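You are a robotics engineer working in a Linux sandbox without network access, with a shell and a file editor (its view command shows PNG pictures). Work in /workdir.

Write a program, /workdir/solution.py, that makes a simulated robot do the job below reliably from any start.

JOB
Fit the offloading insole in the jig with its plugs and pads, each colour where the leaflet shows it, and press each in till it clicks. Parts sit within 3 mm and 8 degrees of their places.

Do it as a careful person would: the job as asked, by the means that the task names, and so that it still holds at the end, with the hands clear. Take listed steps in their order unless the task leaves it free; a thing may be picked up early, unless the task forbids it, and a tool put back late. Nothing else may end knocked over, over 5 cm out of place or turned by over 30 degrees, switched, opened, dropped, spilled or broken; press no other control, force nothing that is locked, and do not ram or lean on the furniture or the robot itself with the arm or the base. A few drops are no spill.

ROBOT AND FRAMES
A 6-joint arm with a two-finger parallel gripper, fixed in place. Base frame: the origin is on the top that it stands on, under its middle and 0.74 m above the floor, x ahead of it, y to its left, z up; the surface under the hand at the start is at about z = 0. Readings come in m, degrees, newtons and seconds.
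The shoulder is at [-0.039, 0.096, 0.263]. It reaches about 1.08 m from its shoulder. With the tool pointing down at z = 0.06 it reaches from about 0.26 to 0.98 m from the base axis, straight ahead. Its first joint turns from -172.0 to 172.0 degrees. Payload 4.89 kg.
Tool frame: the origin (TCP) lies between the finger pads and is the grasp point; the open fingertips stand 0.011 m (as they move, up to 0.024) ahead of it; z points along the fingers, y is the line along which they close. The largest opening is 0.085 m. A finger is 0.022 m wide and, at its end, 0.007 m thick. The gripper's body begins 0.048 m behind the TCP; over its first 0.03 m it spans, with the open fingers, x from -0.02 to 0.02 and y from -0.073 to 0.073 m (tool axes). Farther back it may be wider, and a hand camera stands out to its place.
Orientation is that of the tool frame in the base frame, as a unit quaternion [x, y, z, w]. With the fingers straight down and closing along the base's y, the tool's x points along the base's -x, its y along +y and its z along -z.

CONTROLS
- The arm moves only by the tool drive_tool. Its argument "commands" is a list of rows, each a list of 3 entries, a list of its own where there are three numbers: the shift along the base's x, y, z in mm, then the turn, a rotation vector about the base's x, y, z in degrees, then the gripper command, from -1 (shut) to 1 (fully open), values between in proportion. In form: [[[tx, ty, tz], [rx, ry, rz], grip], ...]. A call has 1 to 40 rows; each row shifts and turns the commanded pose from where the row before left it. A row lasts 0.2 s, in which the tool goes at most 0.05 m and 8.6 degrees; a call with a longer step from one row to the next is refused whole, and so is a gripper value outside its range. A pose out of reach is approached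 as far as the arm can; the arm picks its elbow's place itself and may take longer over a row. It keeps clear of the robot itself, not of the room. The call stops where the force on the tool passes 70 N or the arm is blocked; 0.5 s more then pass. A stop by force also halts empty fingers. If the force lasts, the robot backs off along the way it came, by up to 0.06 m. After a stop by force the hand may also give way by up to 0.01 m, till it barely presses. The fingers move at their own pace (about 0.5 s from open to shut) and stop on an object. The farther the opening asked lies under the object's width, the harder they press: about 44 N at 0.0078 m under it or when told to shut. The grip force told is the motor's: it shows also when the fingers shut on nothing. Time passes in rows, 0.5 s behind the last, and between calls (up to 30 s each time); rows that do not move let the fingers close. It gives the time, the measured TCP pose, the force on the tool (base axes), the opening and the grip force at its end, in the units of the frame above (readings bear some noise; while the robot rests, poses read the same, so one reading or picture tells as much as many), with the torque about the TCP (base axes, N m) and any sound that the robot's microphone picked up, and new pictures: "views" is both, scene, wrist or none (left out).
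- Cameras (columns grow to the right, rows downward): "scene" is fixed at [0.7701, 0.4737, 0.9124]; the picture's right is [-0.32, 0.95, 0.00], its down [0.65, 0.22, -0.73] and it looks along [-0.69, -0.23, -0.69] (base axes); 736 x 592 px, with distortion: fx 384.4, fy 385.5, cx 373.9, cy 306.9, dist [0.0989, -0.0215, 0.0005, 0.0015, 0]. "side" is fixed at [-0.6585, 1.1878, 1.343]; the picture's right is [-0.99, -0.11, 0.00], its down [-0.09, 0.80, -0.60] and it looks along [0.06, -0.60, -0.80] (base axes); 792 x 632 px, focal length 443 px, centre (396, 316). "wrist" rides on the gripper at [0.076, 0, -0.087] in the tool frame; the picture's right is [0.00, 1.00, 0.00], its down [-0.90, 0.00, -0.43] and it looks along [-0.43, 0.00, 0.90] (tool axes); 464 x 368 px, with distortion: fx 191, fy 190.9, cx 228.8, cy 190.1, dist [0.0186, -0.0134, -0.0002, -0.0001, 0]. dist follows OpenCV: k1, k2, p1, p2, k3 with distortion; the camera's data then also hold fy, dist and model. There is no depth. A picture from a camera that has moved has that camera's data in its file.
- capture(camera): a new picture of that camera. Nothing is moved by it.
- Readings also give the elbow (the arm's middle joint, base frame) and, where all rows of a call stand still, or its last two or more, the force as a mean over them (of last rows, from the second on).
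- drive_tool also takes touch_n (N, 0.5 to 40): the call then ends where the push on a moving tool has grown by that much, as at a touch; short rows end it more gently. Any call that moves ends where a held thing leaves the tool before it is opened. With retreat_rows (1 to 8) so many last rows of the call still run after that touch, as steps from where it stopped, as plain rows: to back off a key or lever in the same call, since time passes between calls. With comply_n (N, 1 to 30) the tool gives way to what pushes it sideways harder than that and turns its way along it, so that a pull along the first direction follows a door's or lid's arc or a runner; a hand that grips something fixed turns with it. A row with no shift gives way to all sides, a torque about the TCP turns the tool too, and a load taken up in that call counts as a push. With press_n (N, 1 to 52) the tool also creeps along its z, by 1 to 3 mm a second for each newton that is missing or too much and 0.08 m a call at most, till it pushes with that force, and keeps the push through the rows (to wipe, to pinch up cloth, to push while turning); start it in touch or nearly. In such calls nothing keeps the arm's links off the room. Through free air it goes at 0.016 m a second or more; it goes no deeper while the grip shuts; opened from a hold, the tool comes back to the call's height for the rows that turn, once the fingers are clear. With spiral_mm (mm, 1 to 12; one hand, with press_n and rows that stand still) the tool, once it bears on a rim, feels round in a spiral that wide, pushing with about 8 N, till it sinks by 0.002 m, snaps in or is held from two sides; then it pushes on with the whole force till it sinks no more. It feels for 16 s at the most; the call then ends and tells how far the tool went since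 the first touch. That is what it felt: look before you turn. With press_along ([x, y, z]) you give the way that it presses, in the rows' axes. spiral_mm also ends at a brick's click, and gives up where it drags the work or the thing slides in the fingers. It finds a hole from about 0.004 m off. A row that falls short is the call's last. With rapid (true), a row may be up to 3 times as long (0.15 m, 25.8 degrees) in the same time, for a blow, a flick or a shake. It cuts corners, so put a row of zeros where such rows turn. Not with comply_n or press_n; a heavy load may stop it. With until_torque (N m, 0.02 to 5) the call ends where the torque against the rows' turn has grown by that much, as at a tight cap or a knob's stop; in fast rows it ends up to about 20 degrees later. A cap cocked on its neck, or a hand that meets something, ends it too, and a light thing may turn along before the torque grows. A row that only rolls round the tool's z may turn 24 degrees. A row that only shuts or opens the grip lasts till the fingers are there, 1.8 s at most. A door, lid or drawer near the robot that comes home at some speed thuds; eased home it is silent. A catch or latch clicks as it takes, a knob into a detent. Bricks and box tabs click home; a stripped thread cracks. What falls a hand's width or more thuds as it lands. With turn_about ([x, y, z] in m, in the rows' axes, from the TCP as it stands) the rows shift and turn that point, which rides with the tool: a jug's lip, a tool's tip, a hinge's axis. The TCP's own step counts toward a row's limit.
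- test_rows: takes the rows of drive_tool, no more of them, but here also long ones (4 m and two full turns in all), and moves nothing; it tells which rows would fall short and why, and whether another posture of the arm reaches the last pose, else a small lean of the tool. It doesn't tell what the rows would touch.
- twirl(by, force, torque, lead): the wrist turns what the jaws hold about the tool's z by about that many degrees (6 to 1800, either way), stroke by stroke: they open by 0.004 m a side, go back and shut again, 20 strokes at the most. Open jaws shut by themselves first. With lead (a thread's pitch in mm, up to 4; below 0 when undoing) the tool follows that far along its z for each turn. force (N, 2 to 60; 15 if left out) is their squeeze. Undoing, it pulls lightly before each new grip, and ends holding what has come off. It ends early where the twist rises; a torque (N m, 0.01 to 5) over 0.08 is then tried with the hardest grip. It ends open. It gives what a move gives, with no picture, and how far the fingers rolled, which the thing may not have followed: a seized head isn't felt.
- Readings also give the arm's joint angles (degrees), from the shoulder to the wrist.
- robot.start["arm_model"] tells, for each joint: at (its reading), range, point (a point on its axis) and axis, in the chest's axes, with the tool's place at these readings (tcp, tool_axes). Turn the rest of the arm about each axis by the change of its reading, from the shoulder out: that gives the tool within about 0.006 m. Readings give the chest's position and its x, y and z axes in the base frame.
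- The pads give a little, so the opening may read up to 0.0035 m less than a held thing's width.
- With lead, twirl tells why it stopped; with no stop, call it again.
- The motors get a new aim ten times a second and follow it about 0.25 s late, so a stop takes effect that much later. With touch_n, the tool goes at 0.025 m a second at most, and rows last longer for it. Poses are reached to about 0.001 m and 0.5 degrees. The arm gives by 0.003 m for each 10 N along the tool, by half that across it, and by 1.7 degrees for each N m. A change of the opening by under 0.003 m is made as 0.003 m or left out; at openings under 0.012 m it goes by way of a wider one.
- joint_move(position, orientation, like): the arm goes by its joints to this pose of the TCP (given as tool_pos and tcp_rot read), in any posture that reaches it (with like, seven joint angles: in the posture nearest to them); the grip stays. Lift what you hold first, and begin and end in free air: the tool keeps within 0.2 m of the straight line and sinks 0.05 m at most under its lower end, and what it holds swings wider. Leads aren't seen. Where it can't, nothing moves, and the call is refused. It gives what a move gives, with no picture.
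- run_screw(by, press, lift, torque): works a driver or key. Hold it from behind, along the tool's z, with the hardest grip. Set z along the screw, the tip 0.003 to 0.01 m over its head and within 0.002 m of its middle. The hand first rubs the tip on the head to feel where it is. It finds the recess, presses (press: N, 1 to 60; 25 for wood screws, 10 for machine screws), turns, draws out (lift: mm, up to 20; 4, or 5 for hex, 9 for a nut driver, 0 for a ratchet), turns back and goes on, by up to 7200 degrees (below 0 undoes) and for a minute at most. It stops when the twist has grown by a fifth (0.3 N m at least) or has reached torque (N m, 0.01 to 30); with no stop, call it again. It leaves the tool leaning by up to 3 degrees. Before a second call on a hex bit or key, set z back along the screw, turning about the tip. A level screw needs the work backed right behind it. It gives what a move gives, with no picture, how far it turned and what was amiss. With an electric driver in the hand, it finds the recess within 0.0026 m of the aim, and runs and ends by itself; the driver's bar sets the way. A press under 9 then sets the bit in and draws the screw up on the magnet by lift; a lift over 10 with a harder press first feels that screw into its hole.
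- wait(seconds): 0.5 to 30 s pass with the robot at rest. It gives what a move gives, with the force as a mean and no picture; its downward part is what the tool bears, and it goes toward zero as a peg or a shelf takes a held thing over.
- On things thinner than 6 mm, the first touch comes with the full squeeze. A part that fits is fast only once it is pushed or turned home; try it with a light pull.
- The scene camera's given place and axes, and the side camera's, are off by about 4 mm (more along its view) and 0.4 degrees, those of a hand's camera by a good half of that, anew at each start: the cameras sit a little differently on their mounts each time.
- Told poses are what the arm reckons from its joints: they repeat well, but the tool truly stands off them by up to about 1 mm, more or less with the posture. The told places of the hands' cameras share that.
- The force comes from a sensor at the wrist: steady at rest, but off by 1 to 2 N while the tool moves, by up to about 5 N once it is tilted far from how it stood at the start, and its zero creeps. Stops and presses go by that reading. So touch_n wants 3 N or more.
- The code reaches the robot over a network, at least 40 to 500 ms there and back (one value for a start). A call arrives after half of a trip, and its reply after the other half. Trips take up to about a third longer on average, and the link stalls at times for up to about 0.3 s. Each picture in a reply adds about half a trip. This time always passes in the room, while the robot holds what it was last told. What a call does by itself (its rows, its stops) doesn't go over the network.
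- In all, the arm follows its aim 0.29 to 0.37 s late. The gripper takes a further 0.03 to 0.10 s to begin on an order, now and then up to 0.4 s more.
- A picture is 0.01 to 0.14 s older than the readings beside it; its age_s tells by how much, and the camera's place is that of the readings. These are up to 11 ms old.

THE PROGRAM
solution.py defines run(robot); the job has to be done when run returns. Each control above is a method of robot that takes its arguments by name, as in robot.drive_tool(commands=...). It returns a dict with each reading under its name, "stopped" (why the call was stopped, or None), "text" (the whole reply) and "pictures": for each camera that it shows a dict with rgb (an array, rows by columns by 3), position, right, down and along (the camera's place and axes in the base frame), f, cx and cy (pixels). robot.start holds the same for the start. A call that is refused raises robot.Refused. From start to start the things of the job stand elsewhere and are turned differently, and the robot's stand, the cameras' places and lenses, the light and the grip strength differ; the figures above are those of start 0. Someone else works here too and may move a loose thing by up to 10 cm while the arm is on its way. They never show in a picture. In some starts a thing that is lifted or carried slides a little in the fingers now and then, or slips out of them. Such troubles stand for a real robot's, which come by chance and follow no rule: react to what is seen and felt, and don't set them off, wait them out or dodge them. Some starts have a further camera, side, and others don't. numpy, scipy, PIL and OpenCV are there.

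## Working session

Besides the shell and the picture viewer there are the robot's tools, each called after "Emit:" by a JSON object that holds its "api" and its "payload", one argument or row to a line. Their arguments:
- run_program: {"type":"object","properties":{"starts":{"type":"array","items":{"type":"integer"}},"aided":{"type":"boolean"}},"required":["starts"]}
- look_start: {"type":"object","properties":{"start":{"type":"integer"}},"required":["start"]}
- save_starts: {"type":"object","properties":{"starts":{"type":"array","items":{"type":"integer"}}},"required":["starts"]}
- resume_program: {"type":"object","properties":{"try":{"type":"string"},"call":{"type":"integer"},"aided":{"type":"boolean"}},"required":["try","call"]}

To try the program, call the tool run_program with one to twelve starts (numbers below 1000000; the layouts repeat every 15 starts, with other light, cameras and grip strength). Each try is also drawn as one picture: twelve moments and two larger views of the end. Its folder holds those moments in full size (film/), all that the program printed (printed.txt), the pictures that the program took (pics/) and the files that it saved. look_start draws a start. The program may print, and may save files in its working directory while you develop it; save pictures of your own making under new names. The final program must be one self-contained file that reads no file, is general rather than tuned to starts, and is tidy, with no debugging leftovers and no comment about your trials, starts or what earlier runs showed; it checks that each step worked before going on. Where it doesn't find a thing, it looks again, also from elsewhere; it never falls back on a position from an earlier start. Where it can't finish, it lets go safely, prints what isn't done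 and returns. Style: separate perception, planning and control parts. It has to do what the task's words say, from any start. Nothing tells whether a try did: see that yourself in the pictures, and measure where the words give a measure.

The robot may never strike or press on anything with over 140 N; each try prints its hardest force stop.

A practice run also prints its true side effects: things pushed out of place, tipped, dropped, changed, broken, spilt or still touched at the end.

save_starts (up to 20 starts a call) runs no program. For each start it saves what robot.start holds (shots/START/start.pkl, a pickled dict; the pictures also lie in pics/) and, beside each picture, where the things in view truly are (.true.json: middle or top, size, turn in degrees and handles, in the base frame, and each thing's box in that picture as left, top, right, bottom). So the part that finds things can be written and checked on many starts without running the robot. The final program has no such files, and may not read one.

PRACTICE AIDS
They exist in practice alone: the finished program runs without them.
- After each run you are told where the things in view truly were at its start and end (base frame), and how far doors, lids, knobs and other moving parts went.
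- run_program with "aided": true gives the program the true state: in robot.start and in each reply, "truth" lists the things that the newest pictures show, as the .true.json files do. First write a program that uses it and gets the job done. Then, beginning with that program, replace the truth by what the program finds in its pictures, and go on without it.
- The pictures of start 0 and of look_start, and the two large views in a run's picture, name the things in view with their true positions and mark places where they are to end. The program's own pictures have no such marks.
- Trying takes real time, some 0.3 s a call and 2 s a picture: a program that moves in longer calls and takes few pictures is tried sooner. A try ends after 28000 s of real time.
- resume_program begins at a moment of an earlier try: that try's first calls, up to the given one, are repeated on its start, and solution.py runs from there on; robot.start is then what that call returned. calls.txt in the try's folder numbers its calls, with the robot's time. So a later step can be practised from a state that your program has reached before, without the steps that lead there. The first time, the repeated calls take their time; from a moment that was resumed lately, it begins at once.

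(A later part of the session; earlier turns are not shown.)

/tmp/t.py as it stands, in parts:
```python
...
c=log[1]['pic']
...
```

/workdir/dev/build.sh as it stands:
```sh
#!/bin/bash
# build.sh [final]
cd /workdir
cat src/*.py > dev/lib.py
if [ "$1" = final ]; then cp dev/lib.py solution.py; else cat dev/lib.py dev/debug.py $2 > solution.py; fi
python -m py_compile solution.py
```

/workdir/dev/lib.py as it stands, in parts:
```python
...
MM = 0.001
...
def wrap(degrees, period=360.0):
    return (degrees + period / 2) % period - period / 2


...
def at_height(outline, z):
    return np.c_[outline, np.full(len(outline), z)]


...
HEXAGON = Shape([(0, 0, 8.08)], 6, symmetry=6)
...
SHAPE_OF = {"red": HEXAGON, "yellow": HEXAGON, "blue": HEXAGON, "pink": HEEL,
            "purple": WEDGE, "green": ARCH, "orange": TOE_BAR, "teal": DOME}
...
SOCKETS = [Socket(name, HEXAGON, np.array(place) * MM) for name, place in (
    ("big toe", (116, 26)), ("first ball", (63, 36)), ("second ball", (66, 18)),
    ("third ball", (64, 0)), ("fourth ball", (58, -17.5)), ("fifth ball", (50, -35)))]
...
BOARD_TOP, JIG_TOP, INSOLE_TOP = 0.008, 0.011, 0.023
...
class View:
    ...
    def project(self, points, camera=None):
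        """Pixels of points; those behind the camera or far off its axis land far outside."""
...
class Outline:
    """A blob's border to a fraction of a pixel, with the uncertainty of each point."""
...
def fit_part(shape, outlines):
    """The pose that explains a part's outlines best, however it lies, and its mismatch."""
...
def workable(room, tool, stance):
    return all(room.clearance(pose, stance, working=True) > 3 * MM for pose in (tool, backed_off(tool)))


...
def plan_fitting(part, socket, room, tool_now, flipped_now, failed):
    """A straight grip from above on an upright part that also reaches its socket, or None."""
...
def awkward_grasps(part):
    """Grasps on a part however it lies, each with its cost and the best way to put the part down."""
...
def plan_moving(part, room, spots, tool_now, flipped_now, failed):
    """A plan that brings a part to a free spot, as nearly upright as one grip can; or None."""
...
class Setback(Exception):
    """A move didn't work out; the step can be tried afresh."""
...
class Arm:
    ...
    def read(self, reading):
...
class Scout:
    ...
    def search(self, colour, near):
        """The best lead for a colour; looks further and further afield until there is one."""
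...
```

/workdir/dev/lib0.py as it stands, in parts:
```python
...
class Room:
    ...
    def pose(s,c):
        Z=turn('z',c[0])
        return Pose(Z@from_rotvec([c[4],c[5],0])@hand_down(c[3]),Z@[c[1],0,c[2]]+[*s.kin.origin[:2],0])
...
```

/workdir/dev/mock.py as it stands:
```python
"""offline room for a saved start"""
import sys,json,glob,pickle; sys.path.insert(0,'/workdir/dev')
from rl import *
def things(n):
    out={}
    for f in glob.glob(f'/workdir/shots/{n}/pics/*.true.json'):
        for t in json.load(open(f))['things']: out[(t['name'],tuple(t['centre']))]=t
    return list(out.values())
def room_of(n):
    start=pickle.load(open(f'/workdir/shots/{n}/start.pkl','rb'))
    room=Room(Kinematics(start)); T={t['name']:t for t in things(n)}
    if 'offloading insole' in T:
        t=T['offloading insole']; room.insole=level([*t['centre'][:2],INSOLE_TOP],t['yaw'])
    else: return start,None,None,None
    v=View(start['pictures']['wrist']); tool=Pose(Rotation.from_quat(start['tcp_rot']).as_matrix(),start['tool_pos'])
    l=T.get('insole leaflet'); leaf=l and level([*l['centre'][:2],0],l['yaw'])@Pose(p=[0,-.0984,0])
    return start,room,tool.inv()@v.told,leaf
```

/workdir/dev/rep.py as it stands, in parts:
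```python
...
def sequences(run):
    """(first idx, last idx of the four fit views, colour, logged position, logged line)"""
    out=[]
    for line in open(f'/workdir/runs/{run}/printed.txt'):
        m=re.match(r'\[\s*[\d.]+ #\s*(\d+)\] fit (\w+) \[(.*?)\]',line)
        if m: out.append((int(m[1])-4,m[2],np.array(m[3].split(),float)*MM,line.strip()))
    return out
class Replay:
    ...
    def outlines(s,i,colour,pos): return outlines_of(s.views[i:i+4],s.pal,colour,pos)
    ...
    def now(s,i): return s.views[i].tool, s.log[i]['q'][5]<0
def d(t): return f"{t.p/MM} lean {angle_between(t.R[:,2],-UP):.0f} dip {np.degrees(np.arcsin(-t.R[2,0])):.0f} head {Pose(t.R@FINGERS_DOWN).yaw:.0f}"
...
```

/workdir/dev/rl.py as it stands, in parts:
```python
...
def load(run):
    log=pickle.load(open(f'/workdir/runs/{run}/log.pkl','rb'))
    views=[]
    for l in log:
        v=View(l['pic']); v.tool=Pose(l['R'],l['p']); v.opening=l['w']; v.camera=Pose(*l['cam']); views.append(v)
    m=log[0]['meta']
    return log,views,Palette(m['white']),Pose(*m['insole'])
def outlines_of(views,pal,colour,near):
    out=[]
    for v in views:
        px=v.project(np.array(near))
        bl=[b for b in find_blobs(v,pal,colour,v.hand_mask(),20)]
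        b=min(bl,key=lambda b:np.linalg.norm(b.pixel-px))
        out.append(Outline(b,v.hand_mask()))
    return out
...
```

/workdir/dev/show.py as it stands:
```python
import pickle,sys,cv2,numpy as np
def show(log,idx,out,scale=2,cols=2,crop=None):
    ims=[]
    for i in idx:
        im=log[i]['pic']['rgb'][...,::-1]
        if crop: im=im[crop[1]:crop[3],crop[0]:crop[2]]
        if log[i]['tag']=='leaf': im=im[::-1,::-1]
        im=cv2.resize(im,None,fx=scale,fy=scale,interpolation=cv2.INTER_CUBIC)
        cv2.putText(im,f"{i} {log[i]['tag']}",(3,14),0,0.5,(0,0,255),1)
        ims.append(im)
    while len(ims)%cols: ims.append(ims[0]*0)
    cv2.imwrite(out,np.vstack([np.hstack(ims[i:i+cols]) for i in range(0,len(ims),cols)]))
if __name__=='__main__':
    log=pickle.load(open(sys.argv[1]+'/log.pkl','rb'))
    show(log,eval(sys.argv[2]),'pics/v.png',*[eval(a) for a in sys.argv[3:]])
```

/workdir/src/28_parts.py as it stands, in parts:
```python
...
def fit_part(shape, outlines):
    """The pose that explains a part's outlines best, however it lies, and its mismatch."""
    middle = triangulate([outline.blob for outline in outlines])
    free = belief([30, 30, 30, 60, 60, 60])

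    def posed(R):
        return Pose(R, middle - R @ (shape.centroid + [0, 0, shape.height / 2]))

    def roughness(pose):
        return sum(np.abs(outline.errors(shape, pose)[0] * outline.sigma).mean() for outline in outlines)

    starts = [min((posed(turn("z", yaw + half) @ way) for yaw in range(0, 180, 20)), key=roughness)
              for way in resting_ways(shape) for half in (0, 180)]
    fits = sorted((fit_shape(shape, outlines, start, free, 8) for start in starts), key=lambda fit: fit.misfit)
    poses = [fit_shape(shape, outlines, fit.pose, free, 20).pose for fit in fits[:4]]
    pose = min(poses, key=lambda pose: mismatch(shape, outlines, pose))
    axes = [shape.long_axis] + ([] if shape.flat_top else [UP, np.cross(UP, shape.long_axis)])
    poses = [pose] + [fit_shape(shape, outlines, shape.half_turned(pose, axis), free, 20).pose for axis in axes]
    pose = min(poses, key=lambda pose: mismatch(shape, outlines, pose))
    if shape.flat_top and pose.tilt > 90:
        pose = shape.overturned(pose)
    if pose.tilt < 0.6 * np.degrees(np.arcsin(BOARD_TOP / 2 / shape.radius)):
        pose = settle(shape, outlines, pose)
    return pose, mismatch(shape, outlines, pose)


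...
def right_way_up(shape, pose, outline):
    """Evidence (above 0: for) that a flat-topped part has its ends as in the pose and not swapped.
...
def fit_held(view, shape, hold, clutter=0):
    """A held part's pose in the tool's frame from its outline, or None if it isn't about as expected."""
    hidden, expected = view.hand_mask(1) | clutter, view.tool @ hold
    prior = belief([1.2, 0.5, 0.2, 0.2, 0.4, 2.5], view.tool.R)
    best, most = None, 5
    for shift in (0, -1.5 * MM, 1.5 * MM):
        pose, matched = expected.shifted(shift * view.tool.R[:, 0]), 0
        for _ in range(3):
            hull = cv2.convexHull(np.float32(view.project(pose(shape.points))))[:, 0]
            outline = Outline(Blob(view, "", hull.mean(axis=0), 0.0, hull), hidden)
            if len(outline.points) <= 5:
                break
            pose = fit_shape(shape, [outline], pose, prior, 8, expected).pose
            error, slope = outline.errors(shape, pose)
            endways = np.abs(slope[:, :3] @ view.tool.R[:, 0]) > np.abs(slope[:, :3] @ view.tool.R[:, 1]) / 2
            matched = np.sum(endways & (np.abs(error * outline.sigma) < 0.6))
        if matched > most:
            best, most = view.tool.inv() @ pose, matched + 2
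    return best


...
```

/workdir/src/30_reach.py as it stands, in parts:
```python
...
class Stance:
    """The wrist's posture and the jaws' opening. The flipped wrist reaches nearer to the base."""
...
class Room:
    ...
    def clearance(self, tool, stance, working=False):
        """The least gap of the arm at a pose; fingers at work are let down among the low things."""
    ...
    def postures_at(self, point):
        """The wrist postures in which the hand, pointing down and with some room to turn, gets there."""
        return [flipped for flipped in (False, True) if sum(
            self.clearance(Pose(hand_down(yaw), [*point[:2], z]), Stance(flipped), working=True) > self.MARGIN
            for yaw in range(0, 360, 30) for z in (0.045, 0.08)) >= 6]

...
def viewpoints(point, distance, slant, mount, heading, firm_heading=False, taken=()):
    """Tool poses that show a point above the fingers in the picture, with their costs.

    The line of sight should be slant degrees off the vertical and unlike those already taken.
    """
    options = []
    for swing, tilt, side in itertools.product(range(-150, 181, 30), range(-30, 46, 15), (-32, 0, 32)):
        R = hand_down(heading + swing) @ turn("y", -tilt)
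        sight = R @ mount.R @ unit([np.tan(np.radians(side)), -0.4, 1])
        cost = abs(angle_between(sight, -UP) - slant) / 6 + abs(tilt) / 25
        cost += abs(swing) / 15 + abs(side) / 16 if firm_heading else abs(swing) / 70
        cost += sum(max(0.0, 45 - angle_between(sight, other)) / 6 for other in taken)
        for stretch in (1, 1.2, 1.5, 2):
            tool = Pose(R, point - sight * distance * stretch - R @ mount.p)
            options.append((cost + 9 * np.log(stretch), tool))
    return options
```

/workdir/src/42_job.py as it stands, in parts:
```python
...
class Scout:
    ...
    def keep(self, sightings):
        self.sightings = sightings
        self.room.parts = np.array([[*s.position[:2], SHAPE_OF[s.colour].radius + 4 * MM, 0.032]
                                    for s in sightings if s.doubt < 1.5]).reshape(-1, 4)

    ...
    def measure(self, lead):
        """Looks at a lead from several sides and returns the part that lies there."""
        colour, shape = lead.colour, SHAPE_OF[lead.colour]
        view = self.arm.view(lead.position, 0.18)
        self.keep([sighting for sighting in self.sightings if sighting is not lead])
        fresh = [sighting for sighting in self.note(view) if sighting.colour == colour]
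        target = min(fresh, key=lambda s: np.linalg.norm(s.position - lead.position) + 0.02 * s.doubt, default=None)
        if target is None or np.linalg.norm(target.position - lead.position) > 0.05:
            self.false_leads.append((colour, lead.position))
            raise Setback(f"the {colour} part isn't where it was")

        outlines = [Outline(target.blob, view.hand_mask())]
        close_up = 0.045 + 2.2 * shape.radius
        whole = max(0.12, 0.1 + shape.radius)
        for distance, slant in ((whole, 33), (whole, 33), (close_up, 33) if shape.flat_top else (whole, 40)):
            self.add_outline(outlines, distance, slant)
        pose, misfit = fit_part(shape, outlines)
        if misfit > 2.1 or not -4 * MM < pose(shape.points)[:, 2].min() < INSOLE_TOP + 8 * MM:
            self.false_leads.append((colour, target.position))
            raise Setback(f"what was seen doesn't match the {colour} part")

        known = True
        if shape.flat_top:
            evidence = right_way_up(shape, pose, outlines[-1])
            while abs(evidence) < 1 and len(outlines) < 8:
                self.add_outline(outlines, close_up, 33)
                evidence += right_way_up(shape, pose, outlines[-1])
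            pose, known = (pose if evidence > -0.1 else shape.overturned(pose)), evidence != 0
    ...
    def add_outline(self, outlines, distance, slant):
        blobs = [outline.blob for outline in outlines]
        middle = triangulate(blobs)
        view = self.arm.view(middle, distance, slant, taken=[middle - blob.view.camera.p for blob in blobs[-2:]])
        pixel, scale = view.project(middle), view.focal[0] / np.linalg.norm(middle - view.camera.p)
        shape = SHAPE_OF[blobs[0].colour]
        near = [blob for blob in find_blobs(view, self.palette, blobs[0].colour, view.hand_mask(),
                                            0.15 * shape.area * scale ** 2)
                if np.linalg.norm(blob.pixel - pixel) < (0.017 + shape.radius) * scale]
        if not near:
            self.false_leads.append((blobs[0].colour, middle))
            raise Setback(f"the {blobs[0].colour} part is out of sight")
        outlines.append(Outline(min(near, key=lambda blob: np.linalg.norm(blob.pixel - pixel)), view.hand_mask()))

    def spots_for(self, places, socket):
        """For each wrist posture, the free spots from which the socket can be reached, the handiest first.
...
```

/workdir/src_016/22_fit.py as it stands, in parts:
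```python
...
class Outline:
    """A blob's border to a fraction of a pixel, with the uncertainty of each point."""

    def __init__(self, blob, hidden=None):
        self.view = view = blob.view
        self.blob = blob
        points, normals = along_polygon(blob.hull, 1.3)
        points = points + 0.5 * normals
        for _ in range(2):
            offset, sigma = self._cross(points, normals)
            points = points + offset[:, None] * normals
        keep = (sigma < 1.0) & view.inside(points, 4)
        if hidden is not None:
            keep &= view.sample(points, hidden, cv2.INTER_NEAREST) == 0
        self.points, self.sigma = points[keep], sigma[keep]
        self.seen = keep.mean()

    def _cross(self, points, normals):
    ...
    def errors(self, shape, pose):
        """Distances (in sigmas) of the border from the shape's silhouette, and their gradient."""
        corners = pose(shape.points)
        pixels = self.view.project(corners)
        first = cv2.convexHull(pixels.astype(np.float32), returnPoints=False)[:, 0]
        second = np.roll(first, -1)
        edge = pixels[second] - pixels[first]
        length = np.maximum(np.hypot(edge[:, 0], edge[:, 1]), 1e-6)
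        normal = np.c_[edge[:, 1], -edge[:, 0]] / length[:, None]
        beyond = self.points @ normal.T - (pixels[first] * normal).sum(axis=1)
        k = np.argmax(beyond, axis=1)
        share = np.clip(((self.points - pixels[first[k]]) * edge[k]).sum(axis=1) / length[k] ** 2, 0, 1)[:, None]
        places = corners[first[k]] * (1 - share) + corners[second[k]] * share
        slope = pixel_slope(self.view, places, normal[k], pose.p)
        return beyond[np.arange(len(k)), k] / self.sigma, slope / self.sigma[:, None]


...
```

View /workdir/runs/017_start7/film.png

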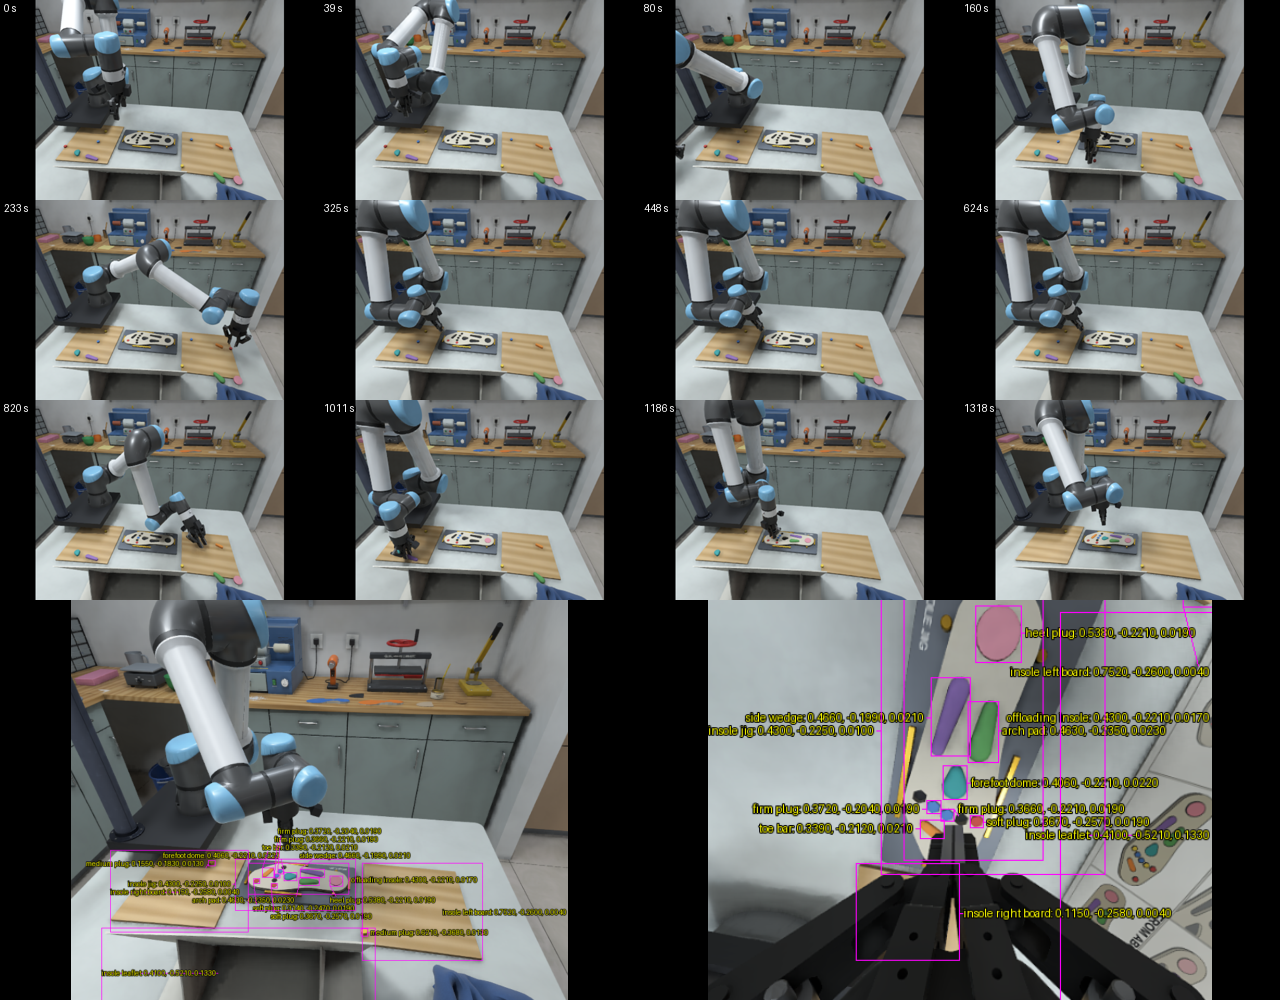

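```bash
cd /workdir; awk '/266.4 # 31/{f=1} f{print} /second ball: there/{n++} n>=2{exit}' runs/017_start7/printed.txt | cut -c1-200 | uniq -c | head -60; python3 - <<'E'
import pickle,numpy as np
np.set_printoptions(precision=3,suppress=True)
log=pickle.load(open('runs/017_start7/log.pkl','rb'))
for i in range(30,44): print(i,log[i]['tag'],log[i]['p'],log[i]['R'][:,2],log[i]['cam'][1],log[i]['q'])
E
python3 dev/show.py runs/017_start7 "[31,32,33,34,35,36]" 1 3
```

```text
      1 [ 266.4 # 31] flip to True
      2 second ball: there is no free viewpoint; trying again
30 aim [ 0.365 -0.259  0.068] [-0.001  0.002 -1.   ] [ 0.404 -0.196  0.156] [-59.9, 16.8, 0.0, 139.9, 156.6, 90.0, 60.2]
31 measure [ 0.21  -0.117  0.086] [-0.173 -0.197 -0.965] [ 0.178 -0.154  0.19 ] [-61.3, 10.6, 0.0, 143.0, -21.0, -104.1, 68.3]
32 add_outline [ 0.245 -0.189  0.066] [ 0.167  0.196 -0.966] [ 0.183 -0.259  0.131] [-87.5, 26.8, 0.0, 130.8, -33.6, -79.9, 42.0]
33 add_outline [ 0.21  -0.121  0.079] [-0.169  0.471 -0.866] [ 0.245 -0.223  0.118] [-77.0, 34.6, 0.0, 128.0, -47.2, -93.4, -5.6]
34 measure [ 0.209 -0.12   0.086] [-0.168 -0.194 -0.967] [ 0.176 -0.156  0.19 ] [-62.3, 10.6, 0.0, 143.0, -20.9, -103.8, 67.7]
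35 add_outline [ 0.244 -0.19   0.065] [ 0.164  0.198 -0.966] [ 0.182 -0.26   0.131] [-87.5, 27.0, 0.0, 130.6, -33.7, -80.1, 42.4]
36 add_outline [ 0.211 -0.122  0.078] [-0.164  0.473 -0.866] [ 0.244 -0.224  0.117] [-77.3, 34.7, 0.0, 128.0, -47.2, -93.3, -5.3]
37 measure [ 0.211 -0.122  0.086] [-0.169 -0.192 -0.967] [ 0.177 -0.158  0.189] [-62.0, 11.1, 0.0, 142.4, -21.1, -103.9, 68.7]
38 add_outline [ 0.245 -0.191  0.065] [ 0.168  0.198 -0.966] [ 0.182 -0.261  0.131] [-87.5, 27.1, 0.0, 130.3, -33.8, -79.9, 42.9]
39 add_outline [ 0.212 -0.123  0.078] [-0.16   0.476 -0.865] [ 0.245 -0.226  0.117] [-77.3, 34.9, 0.0, 127.7, -47.5, -93.0, -5.2]
40 measure [ 0.21  -0.121  0.085] [-0.175 -0.19  -0.966] [ 0.177 -0.157  0.189] [-61.7, 11.4, 0.0, 142.4, -21.2, -104.2, 69.0]
41 add_outline [ 0.245 -0.191  0.065] [ 0.166  0.197 -0.966] [ 0.182 -0.261  0.131] [-87.5, 27.0, 0.0, 130.5, -33.7, -80.0, 42.5]
42 add_outline [ 0.211 -0.121  0.078] [-0.162  0.474 -0.865] [ 0.244 -0.224  0.117] [-77.4, 34.7, 0.0, 128.0, -47.2, -93.1, -5.6]
43 measure [ 0.21  -0.12   0.085] [-0.176 -0.193 -0.965] [ 0.177 -0.156  0.189] [-61.5, 11.3, 0.0, 142.5, -21.1, -104.3, 69.1]
```

View /workdir/pics/v.png

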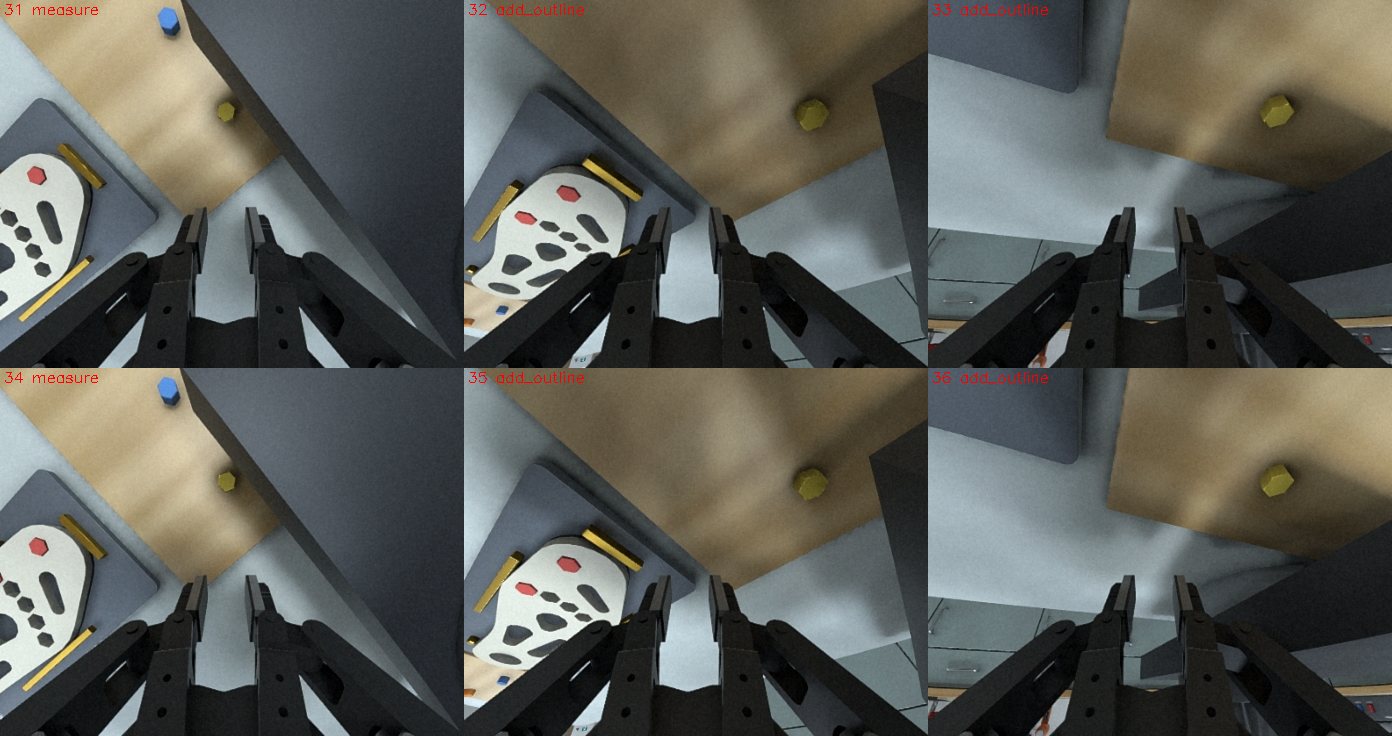

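```bash
cd /workdir; python3 - <<'E'
def sub(f, a, b):
    s=open(f).read(); assert s.count(a)==1,(f,a,s.count(a)); open(f,'w').write(s.replace(a,b))
sub('src/30_reach.py',"for stretch in (1, 1.2, 1.5, 2):","for stretch in (1, 1.2, 1.5, 2, 2.8):")
f='src/42_job.py'
sub(f,'''        """Looks at a lead from several sides and returns the part that lies there."""
        colour, shape = lead.colour, SHAPE_OF[lead.colour]
''','''        """Returns the part that lies at a lead; a lead that can't be confirmed is doubted from then on."""
        try:
            return self.inspect(lead)
        except Setback:
            self.false_leads.append((lead.colour, lead.position))
            raise

    def inspect(self, lead):
        """Looks at a lead from several sides and fits the part's shape to what is seen."""
        colour, shape = lead.colour, SHAPE_OF[lead.colour]
''')
sub(f,'''            self.false_leads.append((colour, lead.position))
            raise Setback(f"the {colour} part isn't where it was")

''','''            raise Setback(f"the {colour} part isn't where it was")
        lead.position = target.position

''')
sub(f,"            self.false_leads.append((colour, target.position))\n","")
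sub(f,"            self.false_leads.append((blobs[0].colour, middle))\n","")
E
dev/build.sh; cd dev; cat > t16.py <<'E'
from rep import *
import time
R=Replay('017_start7'); sock=SOCKETS[2]
R.outlines=lambda i,c,p: outlines_of(R.views[i:i+3],R.pal,c,p)
for i in (31,34,37):
    part,mis=R.part(i,'yellow',np.array([.155,-.183,.013])); print(part.position/MM,part.pose.yaw,part.pose.tilt,mis)
    failed=[]
    print(R.room.postures_at(part.position), plan_fitting(part,sock,R.room,*R.now(i+2),[]))
    for k in range(2):
        t=time.time(); r=plan_moving(part,R.room,R.scout.spots_for([part.position],sock),*R.now(i+2),failed)
        print(' plan',r and f"{d(r.pick)} -> {d(r.drop)} w {r.width/MM:.1f} open {r.stance.opening/MM:.1f} flipped {r.stance.flipped} result tilt {(r.drop@r.hold).tilt:.0f} clear {R.room.clearance(r.pick,r.stance,True):.3f}",round(time.time()-t,1))
        if r: failed.append(r)
g=sorted(awkward_grasps(part),key=lambda o:o[0]); ok=[(o,f) for o in g for f in (False,True) if workable(R.room,part.pose@o[1],Stance(f,o[2]+2*o[3]))]
print(len(g),len(ok))
for o,f in ok[:20]: print(round(o[0],1),d(part.pose@o[1]),round(o[2]/MM,1),f,round(R.room.clearance(part.pose@o[1],Stance(f,o[2]+2*o[3]),True),3))
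E
python3 t16.py
```

```text
[ 154.68 -183.21   13.97] -30.015534994102335 0.0 1.7646668436186697
[] None
 plan [ 160.35 -183.21   35.8 ] lean 30 dip -30 head -0 -> [ 384.31 -357.96   27.13] lean 30 dip -30 head 30 w 16.2 open 26.2 flipped True result tilt 0 clear 0.006 1.0
 plan [ 166.46 -176.41   33.22] lean 50 dip -50 head 30 -> [ 379.4  -347.19   24.55] lean 50 dip -50 head 90 w 14.0 open 24.0 flipped True result tilt 0 clear 0.004 1.1
[ 154.68 -183.19   13.95] -22.431577828773005 0.0 1.6879109927254614
[] None
 plan [ 167.26 -188.38   33.2 ] lean 50 dip -50 head -22 -> [ 677.81 -268.01   32.85] lean 50 dip -50 head 98 w 14.0 open 24.0 flipped True result tilt 0 clear 0.007 1.2
 plan [ 163.98 -181.95   34.46] lean 40 dip -40 head 8 -> [ 386.83 -355.08   26.06] lean 40 dip -40 head 38 w 16.2 open 26.2 flipped True result tilt 0 clear 0.008 1.0
[ 154.98 -183.33   14.34] 36.78080092771588 0.0 1.858081126086658
[] None
 plan [ 166.79 -188.39   32.95] lean 50 dip -50 head -23 -> [ 378.08 -349.71   25.54] lean 45 dip -45 head 97 w 14.0 open 24.0 flipped True result tilt 5 clear 0.006 1.0
 plan [ 164.3  -182.22   34.85] lean 40 dip -40 head 7 -> [ 386.91 -355.18   26.06] lean 40 dip -40 head 37 w 16.2 open 26.2 flipped True result tilt 0 clear 0.009 1.0
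876 51
3.4 [ 166.79 -188.39   32.95] lean 50 dip -50 head -23 14.0 False 0.006
3.4 [ 166.79 -188.39   32.95] lean 50 dip -50 head -23 14.0 True 0.006
3.7 [ 164.3  -182.22   34.85] lean 40 dip -40 head 7 16.2 False 0.009
3.7 [ 164.3  -182.22   34.85] lean 40 dip -40 head 7 16.2 True 0.009
4.0 [ 169.58 -189.59   30.43] lean 60 dip -60 head -23 14.0 False 0.008
4.0 [ 167.7  -173.82   30.43] lean 60 dip -60 head 37 14.0 True 0.006
4.4 [ 167.69 -181.82   32.91] lean 50 dip -50 head 7 16.2 False 0.009
4.4 [ 167.69 -181.82   32.91] lean 50 dip -50 head 7 16.2 True 0.011
4.4 [ 163.7  -182.29   35.53] lean 30 dip -30 head 7 16.2 True 0.005
4.5 [ 163.7  -182.29   35.53] lean 30 dip 30 head -173 16.2 True 0.005
5.3 [ 164.82 -187.55   36.43] lean 40 dip -40 head -23 14.0 False 0.003
5.3 [ 164.82 -187.55   36.43] lean 40 dip -40 head -23 14.0 True 0.003
5.4 [ 166.93 -188.45   34.5 ] lean 40 dip -40 head -23 14.0 False 0.006
5.4 [ 166.93 -188.45   34.5 ] lean 40 dip -40 head -23 14.0 True 0.006
5.8 [ 168.2  -189.     34.23] lean 50 dip -50 head -23 14.0 False 0.008
5.8 [ 168.2  -189.     34.23] lean 50 dip -50 head -23 14.0 True 0.008
6.3 [ 171.17 -190.27   31.43] lean 60 dip -60 head -23 14.0 False 0.01
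6.3 [ 169.09 -172.78   31.43] lean 60 dip -60 head 37 14.0 True 0.007
6.3 [ 165.57 -182.07   36.38] lean 40 dip -40 head 7 16.2 False 0.01
6.3 [ 165.57 -182.07   36.38] lean 40 dip -40 head 7 16.2 True 0.01
```

```bash
cd /workdir/dev; cat rl.py; cat > t17.py <<'E'
from rep import *
R=Replay('017_start7'); tiles=[]
for i in (31,34):
    o=outlines_of(R.views[i:i+3],R.pal,'yellow',np.array([.155,-.183,.013])); pose,mis=fit_part(HEXAGON,o); row=[]
    for ol in o:
        v=ol.view; c=ol.blob.pixel; x0,y0=int(c[0]-28),int(c[1]-28); S=8
        im=cv2.resize(np.uint8(np.clip(v.rgb[y0:y0+56,x0:x0+56]*1.8,0,255)),None,fx=S,fy=S,interpolation=cv2.INTER_CUBIC)
        T=lambda p: np.int32((p-[x0,y0]+.5)*S-.5)
        cv2.polylines(im,[T(ol.blob.hull)],True,(255,0,0),1)
        cv2.polylines(im,[T(cv2.convexHull(np.float32(v.project(pose(HEXAGON.points))))[:,0])],True,(0,255,255),1)
        for p in T(ol.points): cv2.circle(im,tuple(map(int,p)),2,(255,255,255),-1)
        row.append(im)
    tiles.append(np.hstack(row))
cv2.imwrite('/workdir/pics/v.png',np.vstack(tiles)[...,::-1])
E
python3 t17.py
```

```text
"""replay helpers"""
import sys,pickle; sys.path.insert(0,'/workdir/dev')
from lib import *
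np.set_printoptions(precision=2, suppress=True, linewidth=200)
def load(run):
    log=pickle.load(open(f'/workdir/runs/{run}/log.pkl','rb'))
    views=[]
    for l in log:
        v=View(l['pic']); v.tool=Pose(l['R'],l['p']); v.opening=l['w']; v.camera=Pose(*l['cam']); views.append(v)
    m=log[0]['meta']
    return log,views,Palette(m['white']),Pose(*m['insole'])
def outlines_of(views,pal,colour,near):
    out=[]
    for v in views:
        px=v.project(np.array(near))
        bl=[b for b in find_blobs(v,pal,colour,v.hand_mask(),20)]
        b=min(bl,key=lambda b:np.linalg.norm(b.pixel-px))
        out.append(Outline(b,v.hand_mask()))
    return out
def draw(outlines,shape,poses,r=40,sc=5,out='/workdir/pics/v.png',cols=4):
    ims=[]
    for o in outlines:
        v=o.view; c=np.round(o.blob.pixel)
        im=cv2.getRectSubPix(np.ascontiguousarray(v.rgb[...,::-1].astype(np.uint8)),(2*r+1,2*r+1),tuple(map(float,c)))
        im=cv2.resize(im,None,fx=sc,fy=sc,interpolation=cv2.INTER_CUBIC)
        f=lambda p:((p-c+r+.5)*sc-.5)
        for pose,col in zip(poses,[(255,0,0),(0,160,0),(255,0,255)]):
            h=cv2.convexHull(np.float32(f(v.project(pose(shape.points)))))
            cv2.polylines(im,[np.int32(h*16)],True,col,1,cv2.LINE_AA,4)
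        for p,s in zip(f(o.points),o.sigma): cv2.circle(im,tuple(np.int32(p*16)),20,(0,0,0) if s<.3 else (255,255,255),-1,cv2.LINE_AA,4)
        ims.append(im)
    while len(ims)%cols: ims.append(ims[0]*0)
    im=np.vstack([np.hstack(ims[i:i+cols]) for i in range(0,len(ims),cols)])
    if out: cv2.imwrite(out,im)
    return im
```

View /workdir/pics/v.png

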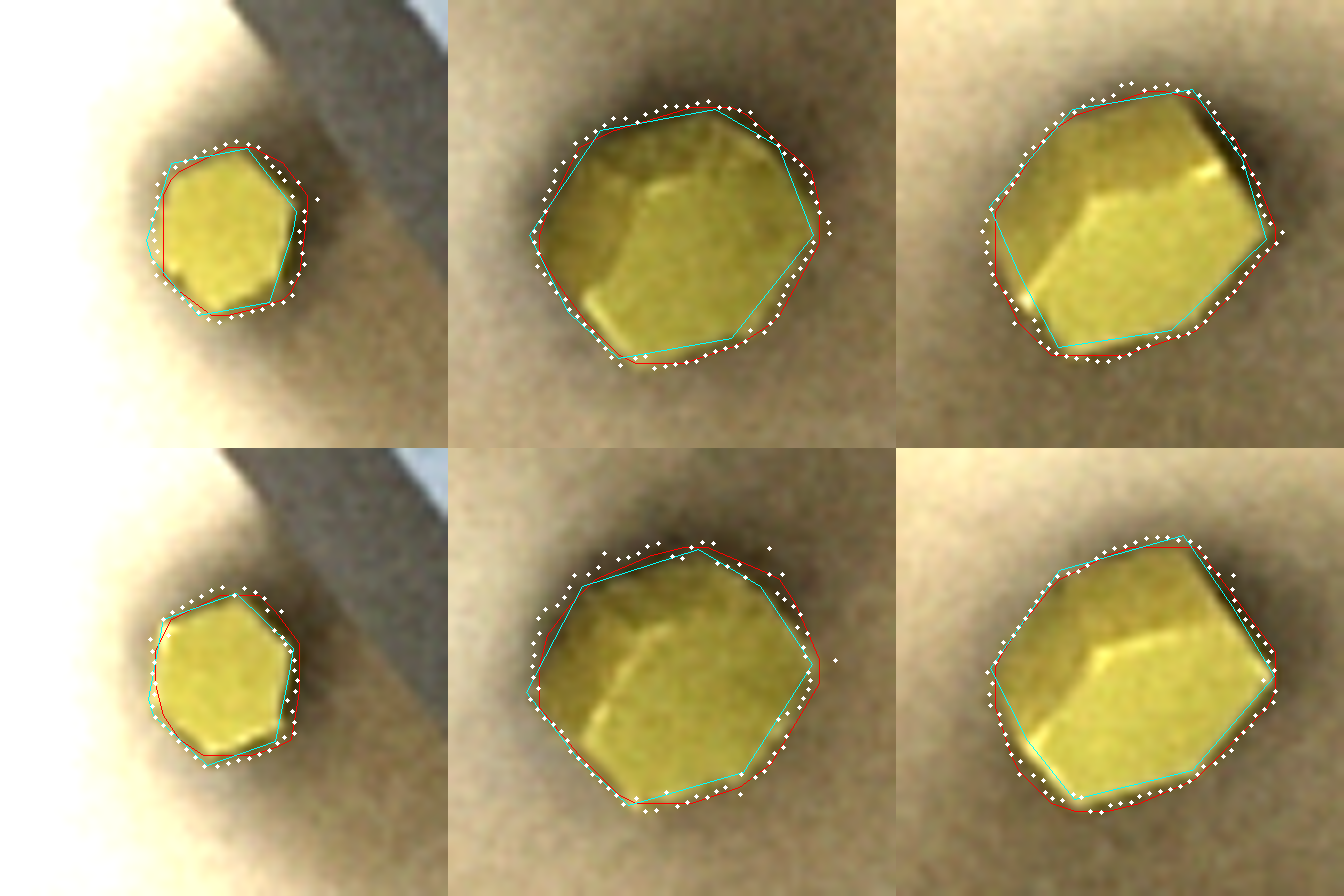

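```bash
cd /workdir/dev; cat > t18.py <<'E'
from rep import *
import lib,sys
from mock import things
orig=Outline.errors
def make(lim):
    def errors(self,shape,pose):
        e,s=orig(self,shape,pose)
        if not len(e): return e,s
        return e-np.clip(np.median(e*self.sigma),-lim/4,lim)/self.sigma,s
    return errors
NAME={'red':'soft','yellow':'medium','blue':'firm','pink':'heel','green':'arch','purple':'side','teal':'forefoot','orange':'toe'}
res=[]
for run in sys.argv[2:]:
    R=Replay(run); T=things(int(run.split('start')[1])%15)
    seq=sequences(run)
    if run=='017_start7': seq+=[(i,'yellow',np.array([.155,-.183,.013]),'3') for i in (31,34,37,40)]
    for i,c,p,line in seq:
        sh=SHAPE_OF[c]
        try: o=R.outlines(i,c,p) if line!='3' else outlines_of(R.views[i:i+3],R.pal,c,p)
        except Exception: continue
        t=[t for t in T if t['name'].startswith(NAME[c]) and np.linalg.norm(np.array(t['centre'][:2])-p[:2])<4*MM]
        row=[run,i,c,t[0] if t else None]
        for lim in (0,1.2):
            Outline.errors=make(lim); pose,m=fit_part(sh,o); row.append((pose(sh.centre),pose.yaw,pose.tilt,m))
        res.append(row)
pickle.dump(res,open(sys.argv[1],'wb'))
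E
time (python3 t18.py /tmp/a.pkl 014_start0 014_start4 015_start13 015_start14 015_start5 017_start7 > /tmp/a.txt &  python3 t18.py /tmp/b.pkl 017_start1 016_start6 016_start10 017_start11 017_start2 > /tmp/b.txt; wait); cat /tmp/a.txt /tmp/b.txt
cat > t19.py <<'E'
from rl import *
res=pickle.load(open('/tmp/a.pkl','rb'))+pickle.load(open('/tmp/b.pkl','rb'))
print(len(res))
for k in (4,5):
    m=np.array([r[k][3] for r in res]); print('misfit',np.percentile(m,[50,90,97,100]))
    for kind in ('hex','pad'):
        e=[wrap(r[k][1]-r[3]['yaw'],360/SHAPE_OF[r[2]].symmetry) for r in res if r[3] and r[k][2]<1 and r[2]!='pink' and SHAPE_OF[r[2]].flat_top==(kind=='hex')]
        print(' ',kind,len(e),np.percentile(np.abs(e),[50,90,100]))
for r in res:
    a,b=r[4],r[5]
    if np.linalg.norm(a[0]-b[0])>0.7*MM or abs(wrap(a[2]-b[2],180))>4 or b[3]>1: print(r[:3],a[0]/MM,np.round(a[1:],2),b[0]/MM,np.round(b[1:],2),r[3] and (r[3]['centre'],r[3]['yaw']))
E
python3 t19.py
```

```text
196
misfit [0.48 1.38 1.74 2.3 ]
  hex 54 [ 0.6   2.6  10.02]
  pad 32 [0.31 0.75 0.94]
misfit [0.44 0.89 1.   1.13]
  hex 55 [0.38 1.41 2.9 ]
  pad 31 [0.33 0.65 0.9 ]
['014_start0', 29, 'yellow'] [184.91 -51.64  13.82] [87.48 64.26  2.3 ] [184.76 -51.77  13.49] [-47.13   0.     0.89] ([0.185, -0.052, 0.013], -110.0)
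['014_start0', 34, 'yellow'] [279.94 -21.8   13.7 ] [72.72  0.    1.41] [279.83 -21.9   13.51] [-103.98    0.      1.1 ] None
['014_start0', 41, 'yellow'] [289.42 589.48  13.42] [176.7    0.     1.35] [289.36 589.54  13.31] [-4.3   0.    1.06] ([0.289, 0.59, 0.013], -65.0)
['015_start5', 42, 'yellow'] [333.2  785.66  15.32] [142.04  88.41   1.39] [333.32 785.88  14.99] [141.27  89.71   1.09] None
['017_start7', 145, 'purple'] [ 160.7  -370.47   13.67] [-6.95  0.    0.48] [ 160.75 -370.46   13.79] [-6.86  4.27  0.45] ([0.16, -0.369, 0.014], -7.0)
['017_start7', 37, 'yellow'] [ 154.98 -183.33   14.34] [36.78  0.    1.86] [ 154.45 -183.07   13.87] [99.69  0.    0.74] ([0.155, -0.183, 0.013], 160.0)
['017_start7', 40, 'yellow'] [ 154.74 -183.06   13.97] [37.59  0.    1.91] [ 154.16 -182.76   13.66] [100.09   0.     0.77] ([0.155, -0.183, 0.013], 160.0)
['017_start1', 52, 'yellow'] [185.19 -52.67  13.4 ] [-171.22    0.      1.93] [185.03 -52.68  13.31] [-110.62    0.      1.1 ] ([0.185, -0.052, 0.013], -110.0)
['017_start2', 58, 'blue'] [228.07 180.88  13.86] [-157.06    0.      0.61] [227.45 180.07  13.41] [82.85  0.    0.43] None
['017_start2', 71, 'purple'] [329.95  98.47  13.86] [24.35 11.42  1.74] [329.88  98.3   13.92] [24.46 13.07  1.09] ([0.328, 0.101, 0.014], 25.0)
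['017_start2', 93, 'teal'] [400.09 -14.6   11.05] [-123.09   42.52    1.07] [400.15 -14.6   11.11] [-123.02   42.81    1.13] ([0.401, -0.017, 0.012], -117.0)
real	1m17.885s
user	2m20.284s
sys	0m2.371s
```

```bash
cd /workdir; python3 - <<'E'
def sub(f, a, b):
    s=open(f).read(); assert s.count(a)==1,(f,a,s.count(a)); open(f,'w').write(s.replace(a,b))
f='src/22_fit.py'
sub(f,'''    """A blob's border to a fraction of a pixel, with the uncertainty of each point."""

    def __init__(self, blob, hidden=None):
        self.view = view = blob.view
        self.blob = blob
''','''    """A blob's border to a fraction of a pixel, with the uncertainty of each point.

    Colour bleeds into shadows, so the whole border may lie up to some pixels too far out.
    """

    def __init__(self, blob, hidden=None, bleed=1.2):
        self.view = view = blob.view
        self.blob, self.bleed = blob, bleed
''')
sub(f,"        self.seen = keep.mean()\n","")
sub(f,'''        return beyond[np.arange(len(k)), k] / self.sigma, slope / self.sigma[:, None]
''','''        beyond = beyond[np.arange(len(k)), k]
        swelling = np.clip(np.median(beyond), -self.bleed / 4, self.bleed) if len(k) else 0.0
        return (beyond - swelling) / self.sigma, slope / self.sigma[:, None]
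''')
f='src/28_parts.py'
sub(f,"0.0, hull), hidden)","0.0, hull), hidden, bleed=0)")
sub(f,"    if pose.tilt < 0.6 * np.degrees(np.arcsin(BOARD_TOP / 2 / shape.radius)):","    if pose.tilt < 45 and np.ptp(pose(at_height(shape.outline, 0))[:, 2]) < 0.6 * BOARD_TOP:")
sub('src/42_job.py',"misfit > 2.1","misfit > 1.8")
E
grep -n "\.seen" src/*.py; dev/build.sh; cd dev; cat > t20.py <<'E'
from rep import *
import sys
for run in sys.argv[1:]:
    R=Replay(run)
    for i,c,p,line in sequences(run):
        sh=SHAPE_OF[c]
        if not sh.flat_top: continue
        try: o=R.outlines(i,c,p)
        except Exception: continue
        ev=[]
        for bleed,own in ((0,0),(1.2,0),(1.2,1.2)):
            for x in o: x.bleed=bleed
            if own==0: pose,m=fit_part(sh,o)
            o[-1].bleed=own
            e=right_way_up(sh,pose,o[-1])
            if ev and pose.R[:,2]@first.R[:,2]<0: e=-e
            if not ev: first=pose
            ev.append(e)
        print(run,i,c,round(pose.tilt),*np.round(ev,2))
E
(python3 t20.py 014_start0 014_start4 015_start13 015_start14 015_start5 017_start7 > /tmp/a.txt &  python3 t20.py 017_start1 016_start6 016_start10 017_start11 017_start2 > /tmp/b.txt; wait); cat /tmp/a.txt /tmp/b.txt > /tmp/c.txt; python3 - <<'E'
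import numpy as np
L=[l.split() for l in open('/tmp/c.txt')]; E=np.array([l[4:] for l in L],float); print(len(E),np.median(np.abs(E),axis=0),np.percentile(np.abs(E),10,axis=0))
for l,e in zip(L,E):
    if e.min()<0.7: print(*l)
E
```

```text
121 [0.63 0.64 0.68] [0.1  0.12 0.09]
014_start0 18 red 0 -0.22 -0.22 -0.22
014_start0 29 yellow 0 0.04 0.68 0.81
014_start0 41 yellow 0 0.45 0.51 0.67
014_start0 46 yellow 0 1.1 1.02 0.65
014_start0 52 blue 0 0.55 0.55 0.57
014_start0 65 blue 0 -0.19 -0.19 -0.17
014_start0 80 pink 29 0.76 0.69 0.72
014_start4 16 red 0 0.64 0.64 0.71
014_start4 21 red 0 0.61 0.58 0.69
014_start4 29 red 0 0.11 0.12 0.16
014_start4 39 yellow 0 0.0 0.0 0.0
014_start4 52 yellow 0 0.42 0.42 0.47
014_start4 82 blue 0 0.18 0.18 0.19
015_start13 12 red 0 0.13 0.14 0.07
015_start13 19 red 0 0.32 0.32 0.38
015_start13 29 red 0 0.69 0.69 0.74
015_start13 37 yellow 0 0.0 0.0 0.0
015_start13 45 yellow 0 0.0 0.0 0.0
015_start13 53 yellow 0 -1.45 -1.45 -1.51
015_start13 57 yellow 90 0.37 0.28 0.28
015_start13 62 yellow 0 0.39 0.31 0.56
015_start13 70 yellow 0 0.38 0.38 0.38
015_start13 83 blue 0 0.53 0.53 0.44
015_start13 90 pink 0 0.65 0.66 0.68
015_start14 16 red 0 0.46 0.46 0.45
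015_start14 34 yellow 0 0.72 0.75 0.69
015_start14 41 yellow 0 -1.14 -1.14 -1.14
015_start14 57 blue 0 0.26 0.27 0.27
015_start14 64 blue 0 -0.21 -0.21 -0.2
015_start14 78 pink 0 0.3 0.22 0.21
015_start5 10 red 0 0.64 0.64 0.68
015_start5 17 red 0 0.65 0.65 0.63
015_start5 24 yellow 0 0.78 0.65 1.29
015_start5 42 yellow 90 -1.0 -2.41 -2.5
015_start5 52 blue 0 0.33 0.32 0.25
015_start5 59 blue 0 0.53 0.54 0.57
017_start7 10 red 0 0.16 0.13 0.11
017_start7 17 red 0 0.3 0.29 0.3
017_start7 115 blue 0 0.0 0.0 0.0
017_start7 123 blue 0 -0.13 -0.13 0.03
017_start7 134 pink 20 0.0 0.0 0.0
017_start1 10 red 0 0.25 0.24 0.33
017_start1 19 red 0 0.02 0.02 0.04
017_start1 25 red 0 0.62 0.62 0.59
017_start1 35 red 0 -0.43 -0.42 -0.44
017_start1 42 red 0 -0.43 -0.43 -0.27
017_start1 57 yellow 0 0.62 0.42 0.89
017_start1 64 yellow 0 -0.18 -0.18 0.1
017_start1 71 yellow 0 0.32 0.31 0.1
017_start1 78 blue 0 0.29 0.27 0.19
017_start1 86 blue 90 0.09 0.09 0.17
017_start1 93 blue 0 0.01 0.0 0.04
016_start6 10 red 0 -0.19 -0.19 -0.2
016_start6 26 yellow 0 0.0 0.0 0.0
016_start6 34 yellow 0 1.06 1.07 0.55
016_start6 40 blue 0 0.72 0.73 0.69
016_start6 58 pink 0 0.34 0.24 0.32
016_start10 27 red 89 -1.06 -1.9 -2.0
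016_start10 32 red 89 1.99 0.64 2.0
016_start10 36 red 89 -1.48 -1.55 -1.49
016_start10 40 red 0 -0.12 -0.12 -0.05
016_start10 51 yellow 0 0.35 0.35 0.79
016_start10 65 yellow 0 -0.12 -0.12 -0.09
016_start10 83 blue 0 0.33 0.3 0.39
016_start10 91 blue 0 0.36 0.36 0.37
017_start11 16 red 0 0.18 0.18 0.19
017_start11 23 yellow 0 0.63 0.72 1.02
017_start11 30 yellow 0 -0.02 -0.02 0.2
017_start11 37 yellow 0 0.49 0.49 0.53
017_start11 44 blue 0 0.42 0.43 0.23
017_start11 53 blue 0 0.61 0.61 0.63
017_start11 60 pink 0 0.15 0.18 0.48
017_start11 66 pink 0 -0.11 -0.21 -0.22
017_start2 10 red 0 0.33 0.33 0.15
017_start2 17 red 0 -0.33 -0.33 -0.03
017_start2 24 yellow 0 0.44 0.32 0.52
017_start2 37 yellow 0 0.06 0.06 0.25
017_start2 45 blue 0 0.71 0.71 0.68
017_start2 53 blue 0 0.1 0.1 0.26
```

```bash
cd /workdir; python3 - <<'E'
import re,glob
for f in sorted(glob.glob('runs/01[4-7]_start*/printed.txt')):
    cur=None;out=[]
    for l in open(f):
        m=re.search(r'#\s*(\d+)\] fit (\w+) .*tilt (\S+)',l)
        if m: cur=[m[1],m[2],m[3],[]]; out.append(cur)
        m=re.search(r'way up (\S+) at (\S+)',l)
        if m: cur[3].append((float(m[1]),float(m[2])))
    for o in out:
        s=sum(e for e,_ in o[3])
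        if o[3] and s<0.9: print(f.split('/')[1],o[:3],round(s,2),' '.join(f'{e}@{int(d*1000)}' for e,d in o[3]))
E
cat runs/017_start{1,11,2}/printed.txt | grep "trying again" | sed 's/(.*//' | sort | uniq -c
```

```text
014_start4 ['33', 'red', '0.0'] 0.86 0.11@95 0.19@63 0.42@95 -0.05@96 0.19@94
015_start13 ['23', 'red', '0.0'] 0.56 0.32@77 0.04@126 -0.03@94 0.03@76 0.2@126
015_start13 ['57', 'yellow', '0.0'] -1.45 -1.45@126
015_start13 ['61', 'yellow', '89.3'] -1.88 0.37@95 -2.25@95
015_start14 ['45', 'yellow', '0.0'] -1.14 -1.14@125
015_start5 ['46', 'yellow', '88.4'] -1.0 -1.0@62
016_start1 ['14', 'red', '0.0'] 0.31 0.24@127 0.11@126 0.2@96 0.01@127 -0.25@127
016_start1 ['81', 'blue', '89.8'] -3.0 -0.61@126 0.34@125 -2.73@94
016_start10 ['31', 'red', '89.8'] -1.06 -1.06@127
016_start10 ['40', 'red', '89.7'] -1.48 -1.48@93
016_start10 ['64', 'yellow', '89.8'] -3.4 -0.83@94 -2.57@95
016_start10 ['69', 'yellow', '0.0'] 0.1 -0.12@75 0.6@94 -0.2@76 -0.47@76 0.29@94
016_start11 ['56', 'blue', '0.0'] -0.42 -0.3@77 0.16@94 0.11@125 -0.32@93 -0.07@94
016_start11 ['71', 'blue', '0.0'] 0.31 0.1@77 0.06@94 0.08@125 -0.07@74 0.14@93
016_start6 ['14', 'red', '0.0'] 0.6 -0.19@125 0.58@126 0.5@126 -0.29@125 0.0@127
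017_start1 ['46', 'red', '0.0'] 0.18 -0.43@76 -0.02@94 -0.04@94 0.73@74 -0.06@95
      1 fifth ball: the yellow part isn't where it was; trying again
      1 fifth ball: the yellow part wasn't gripped; trying again
      1 first ball: the part has shifted in the fingers; trying again
      1 first ball: the red part slipped; trying again
      1 side wedge: the part has shifted in the fingers; trying again
      1 side wedge: the purple part slipped; trying again
```

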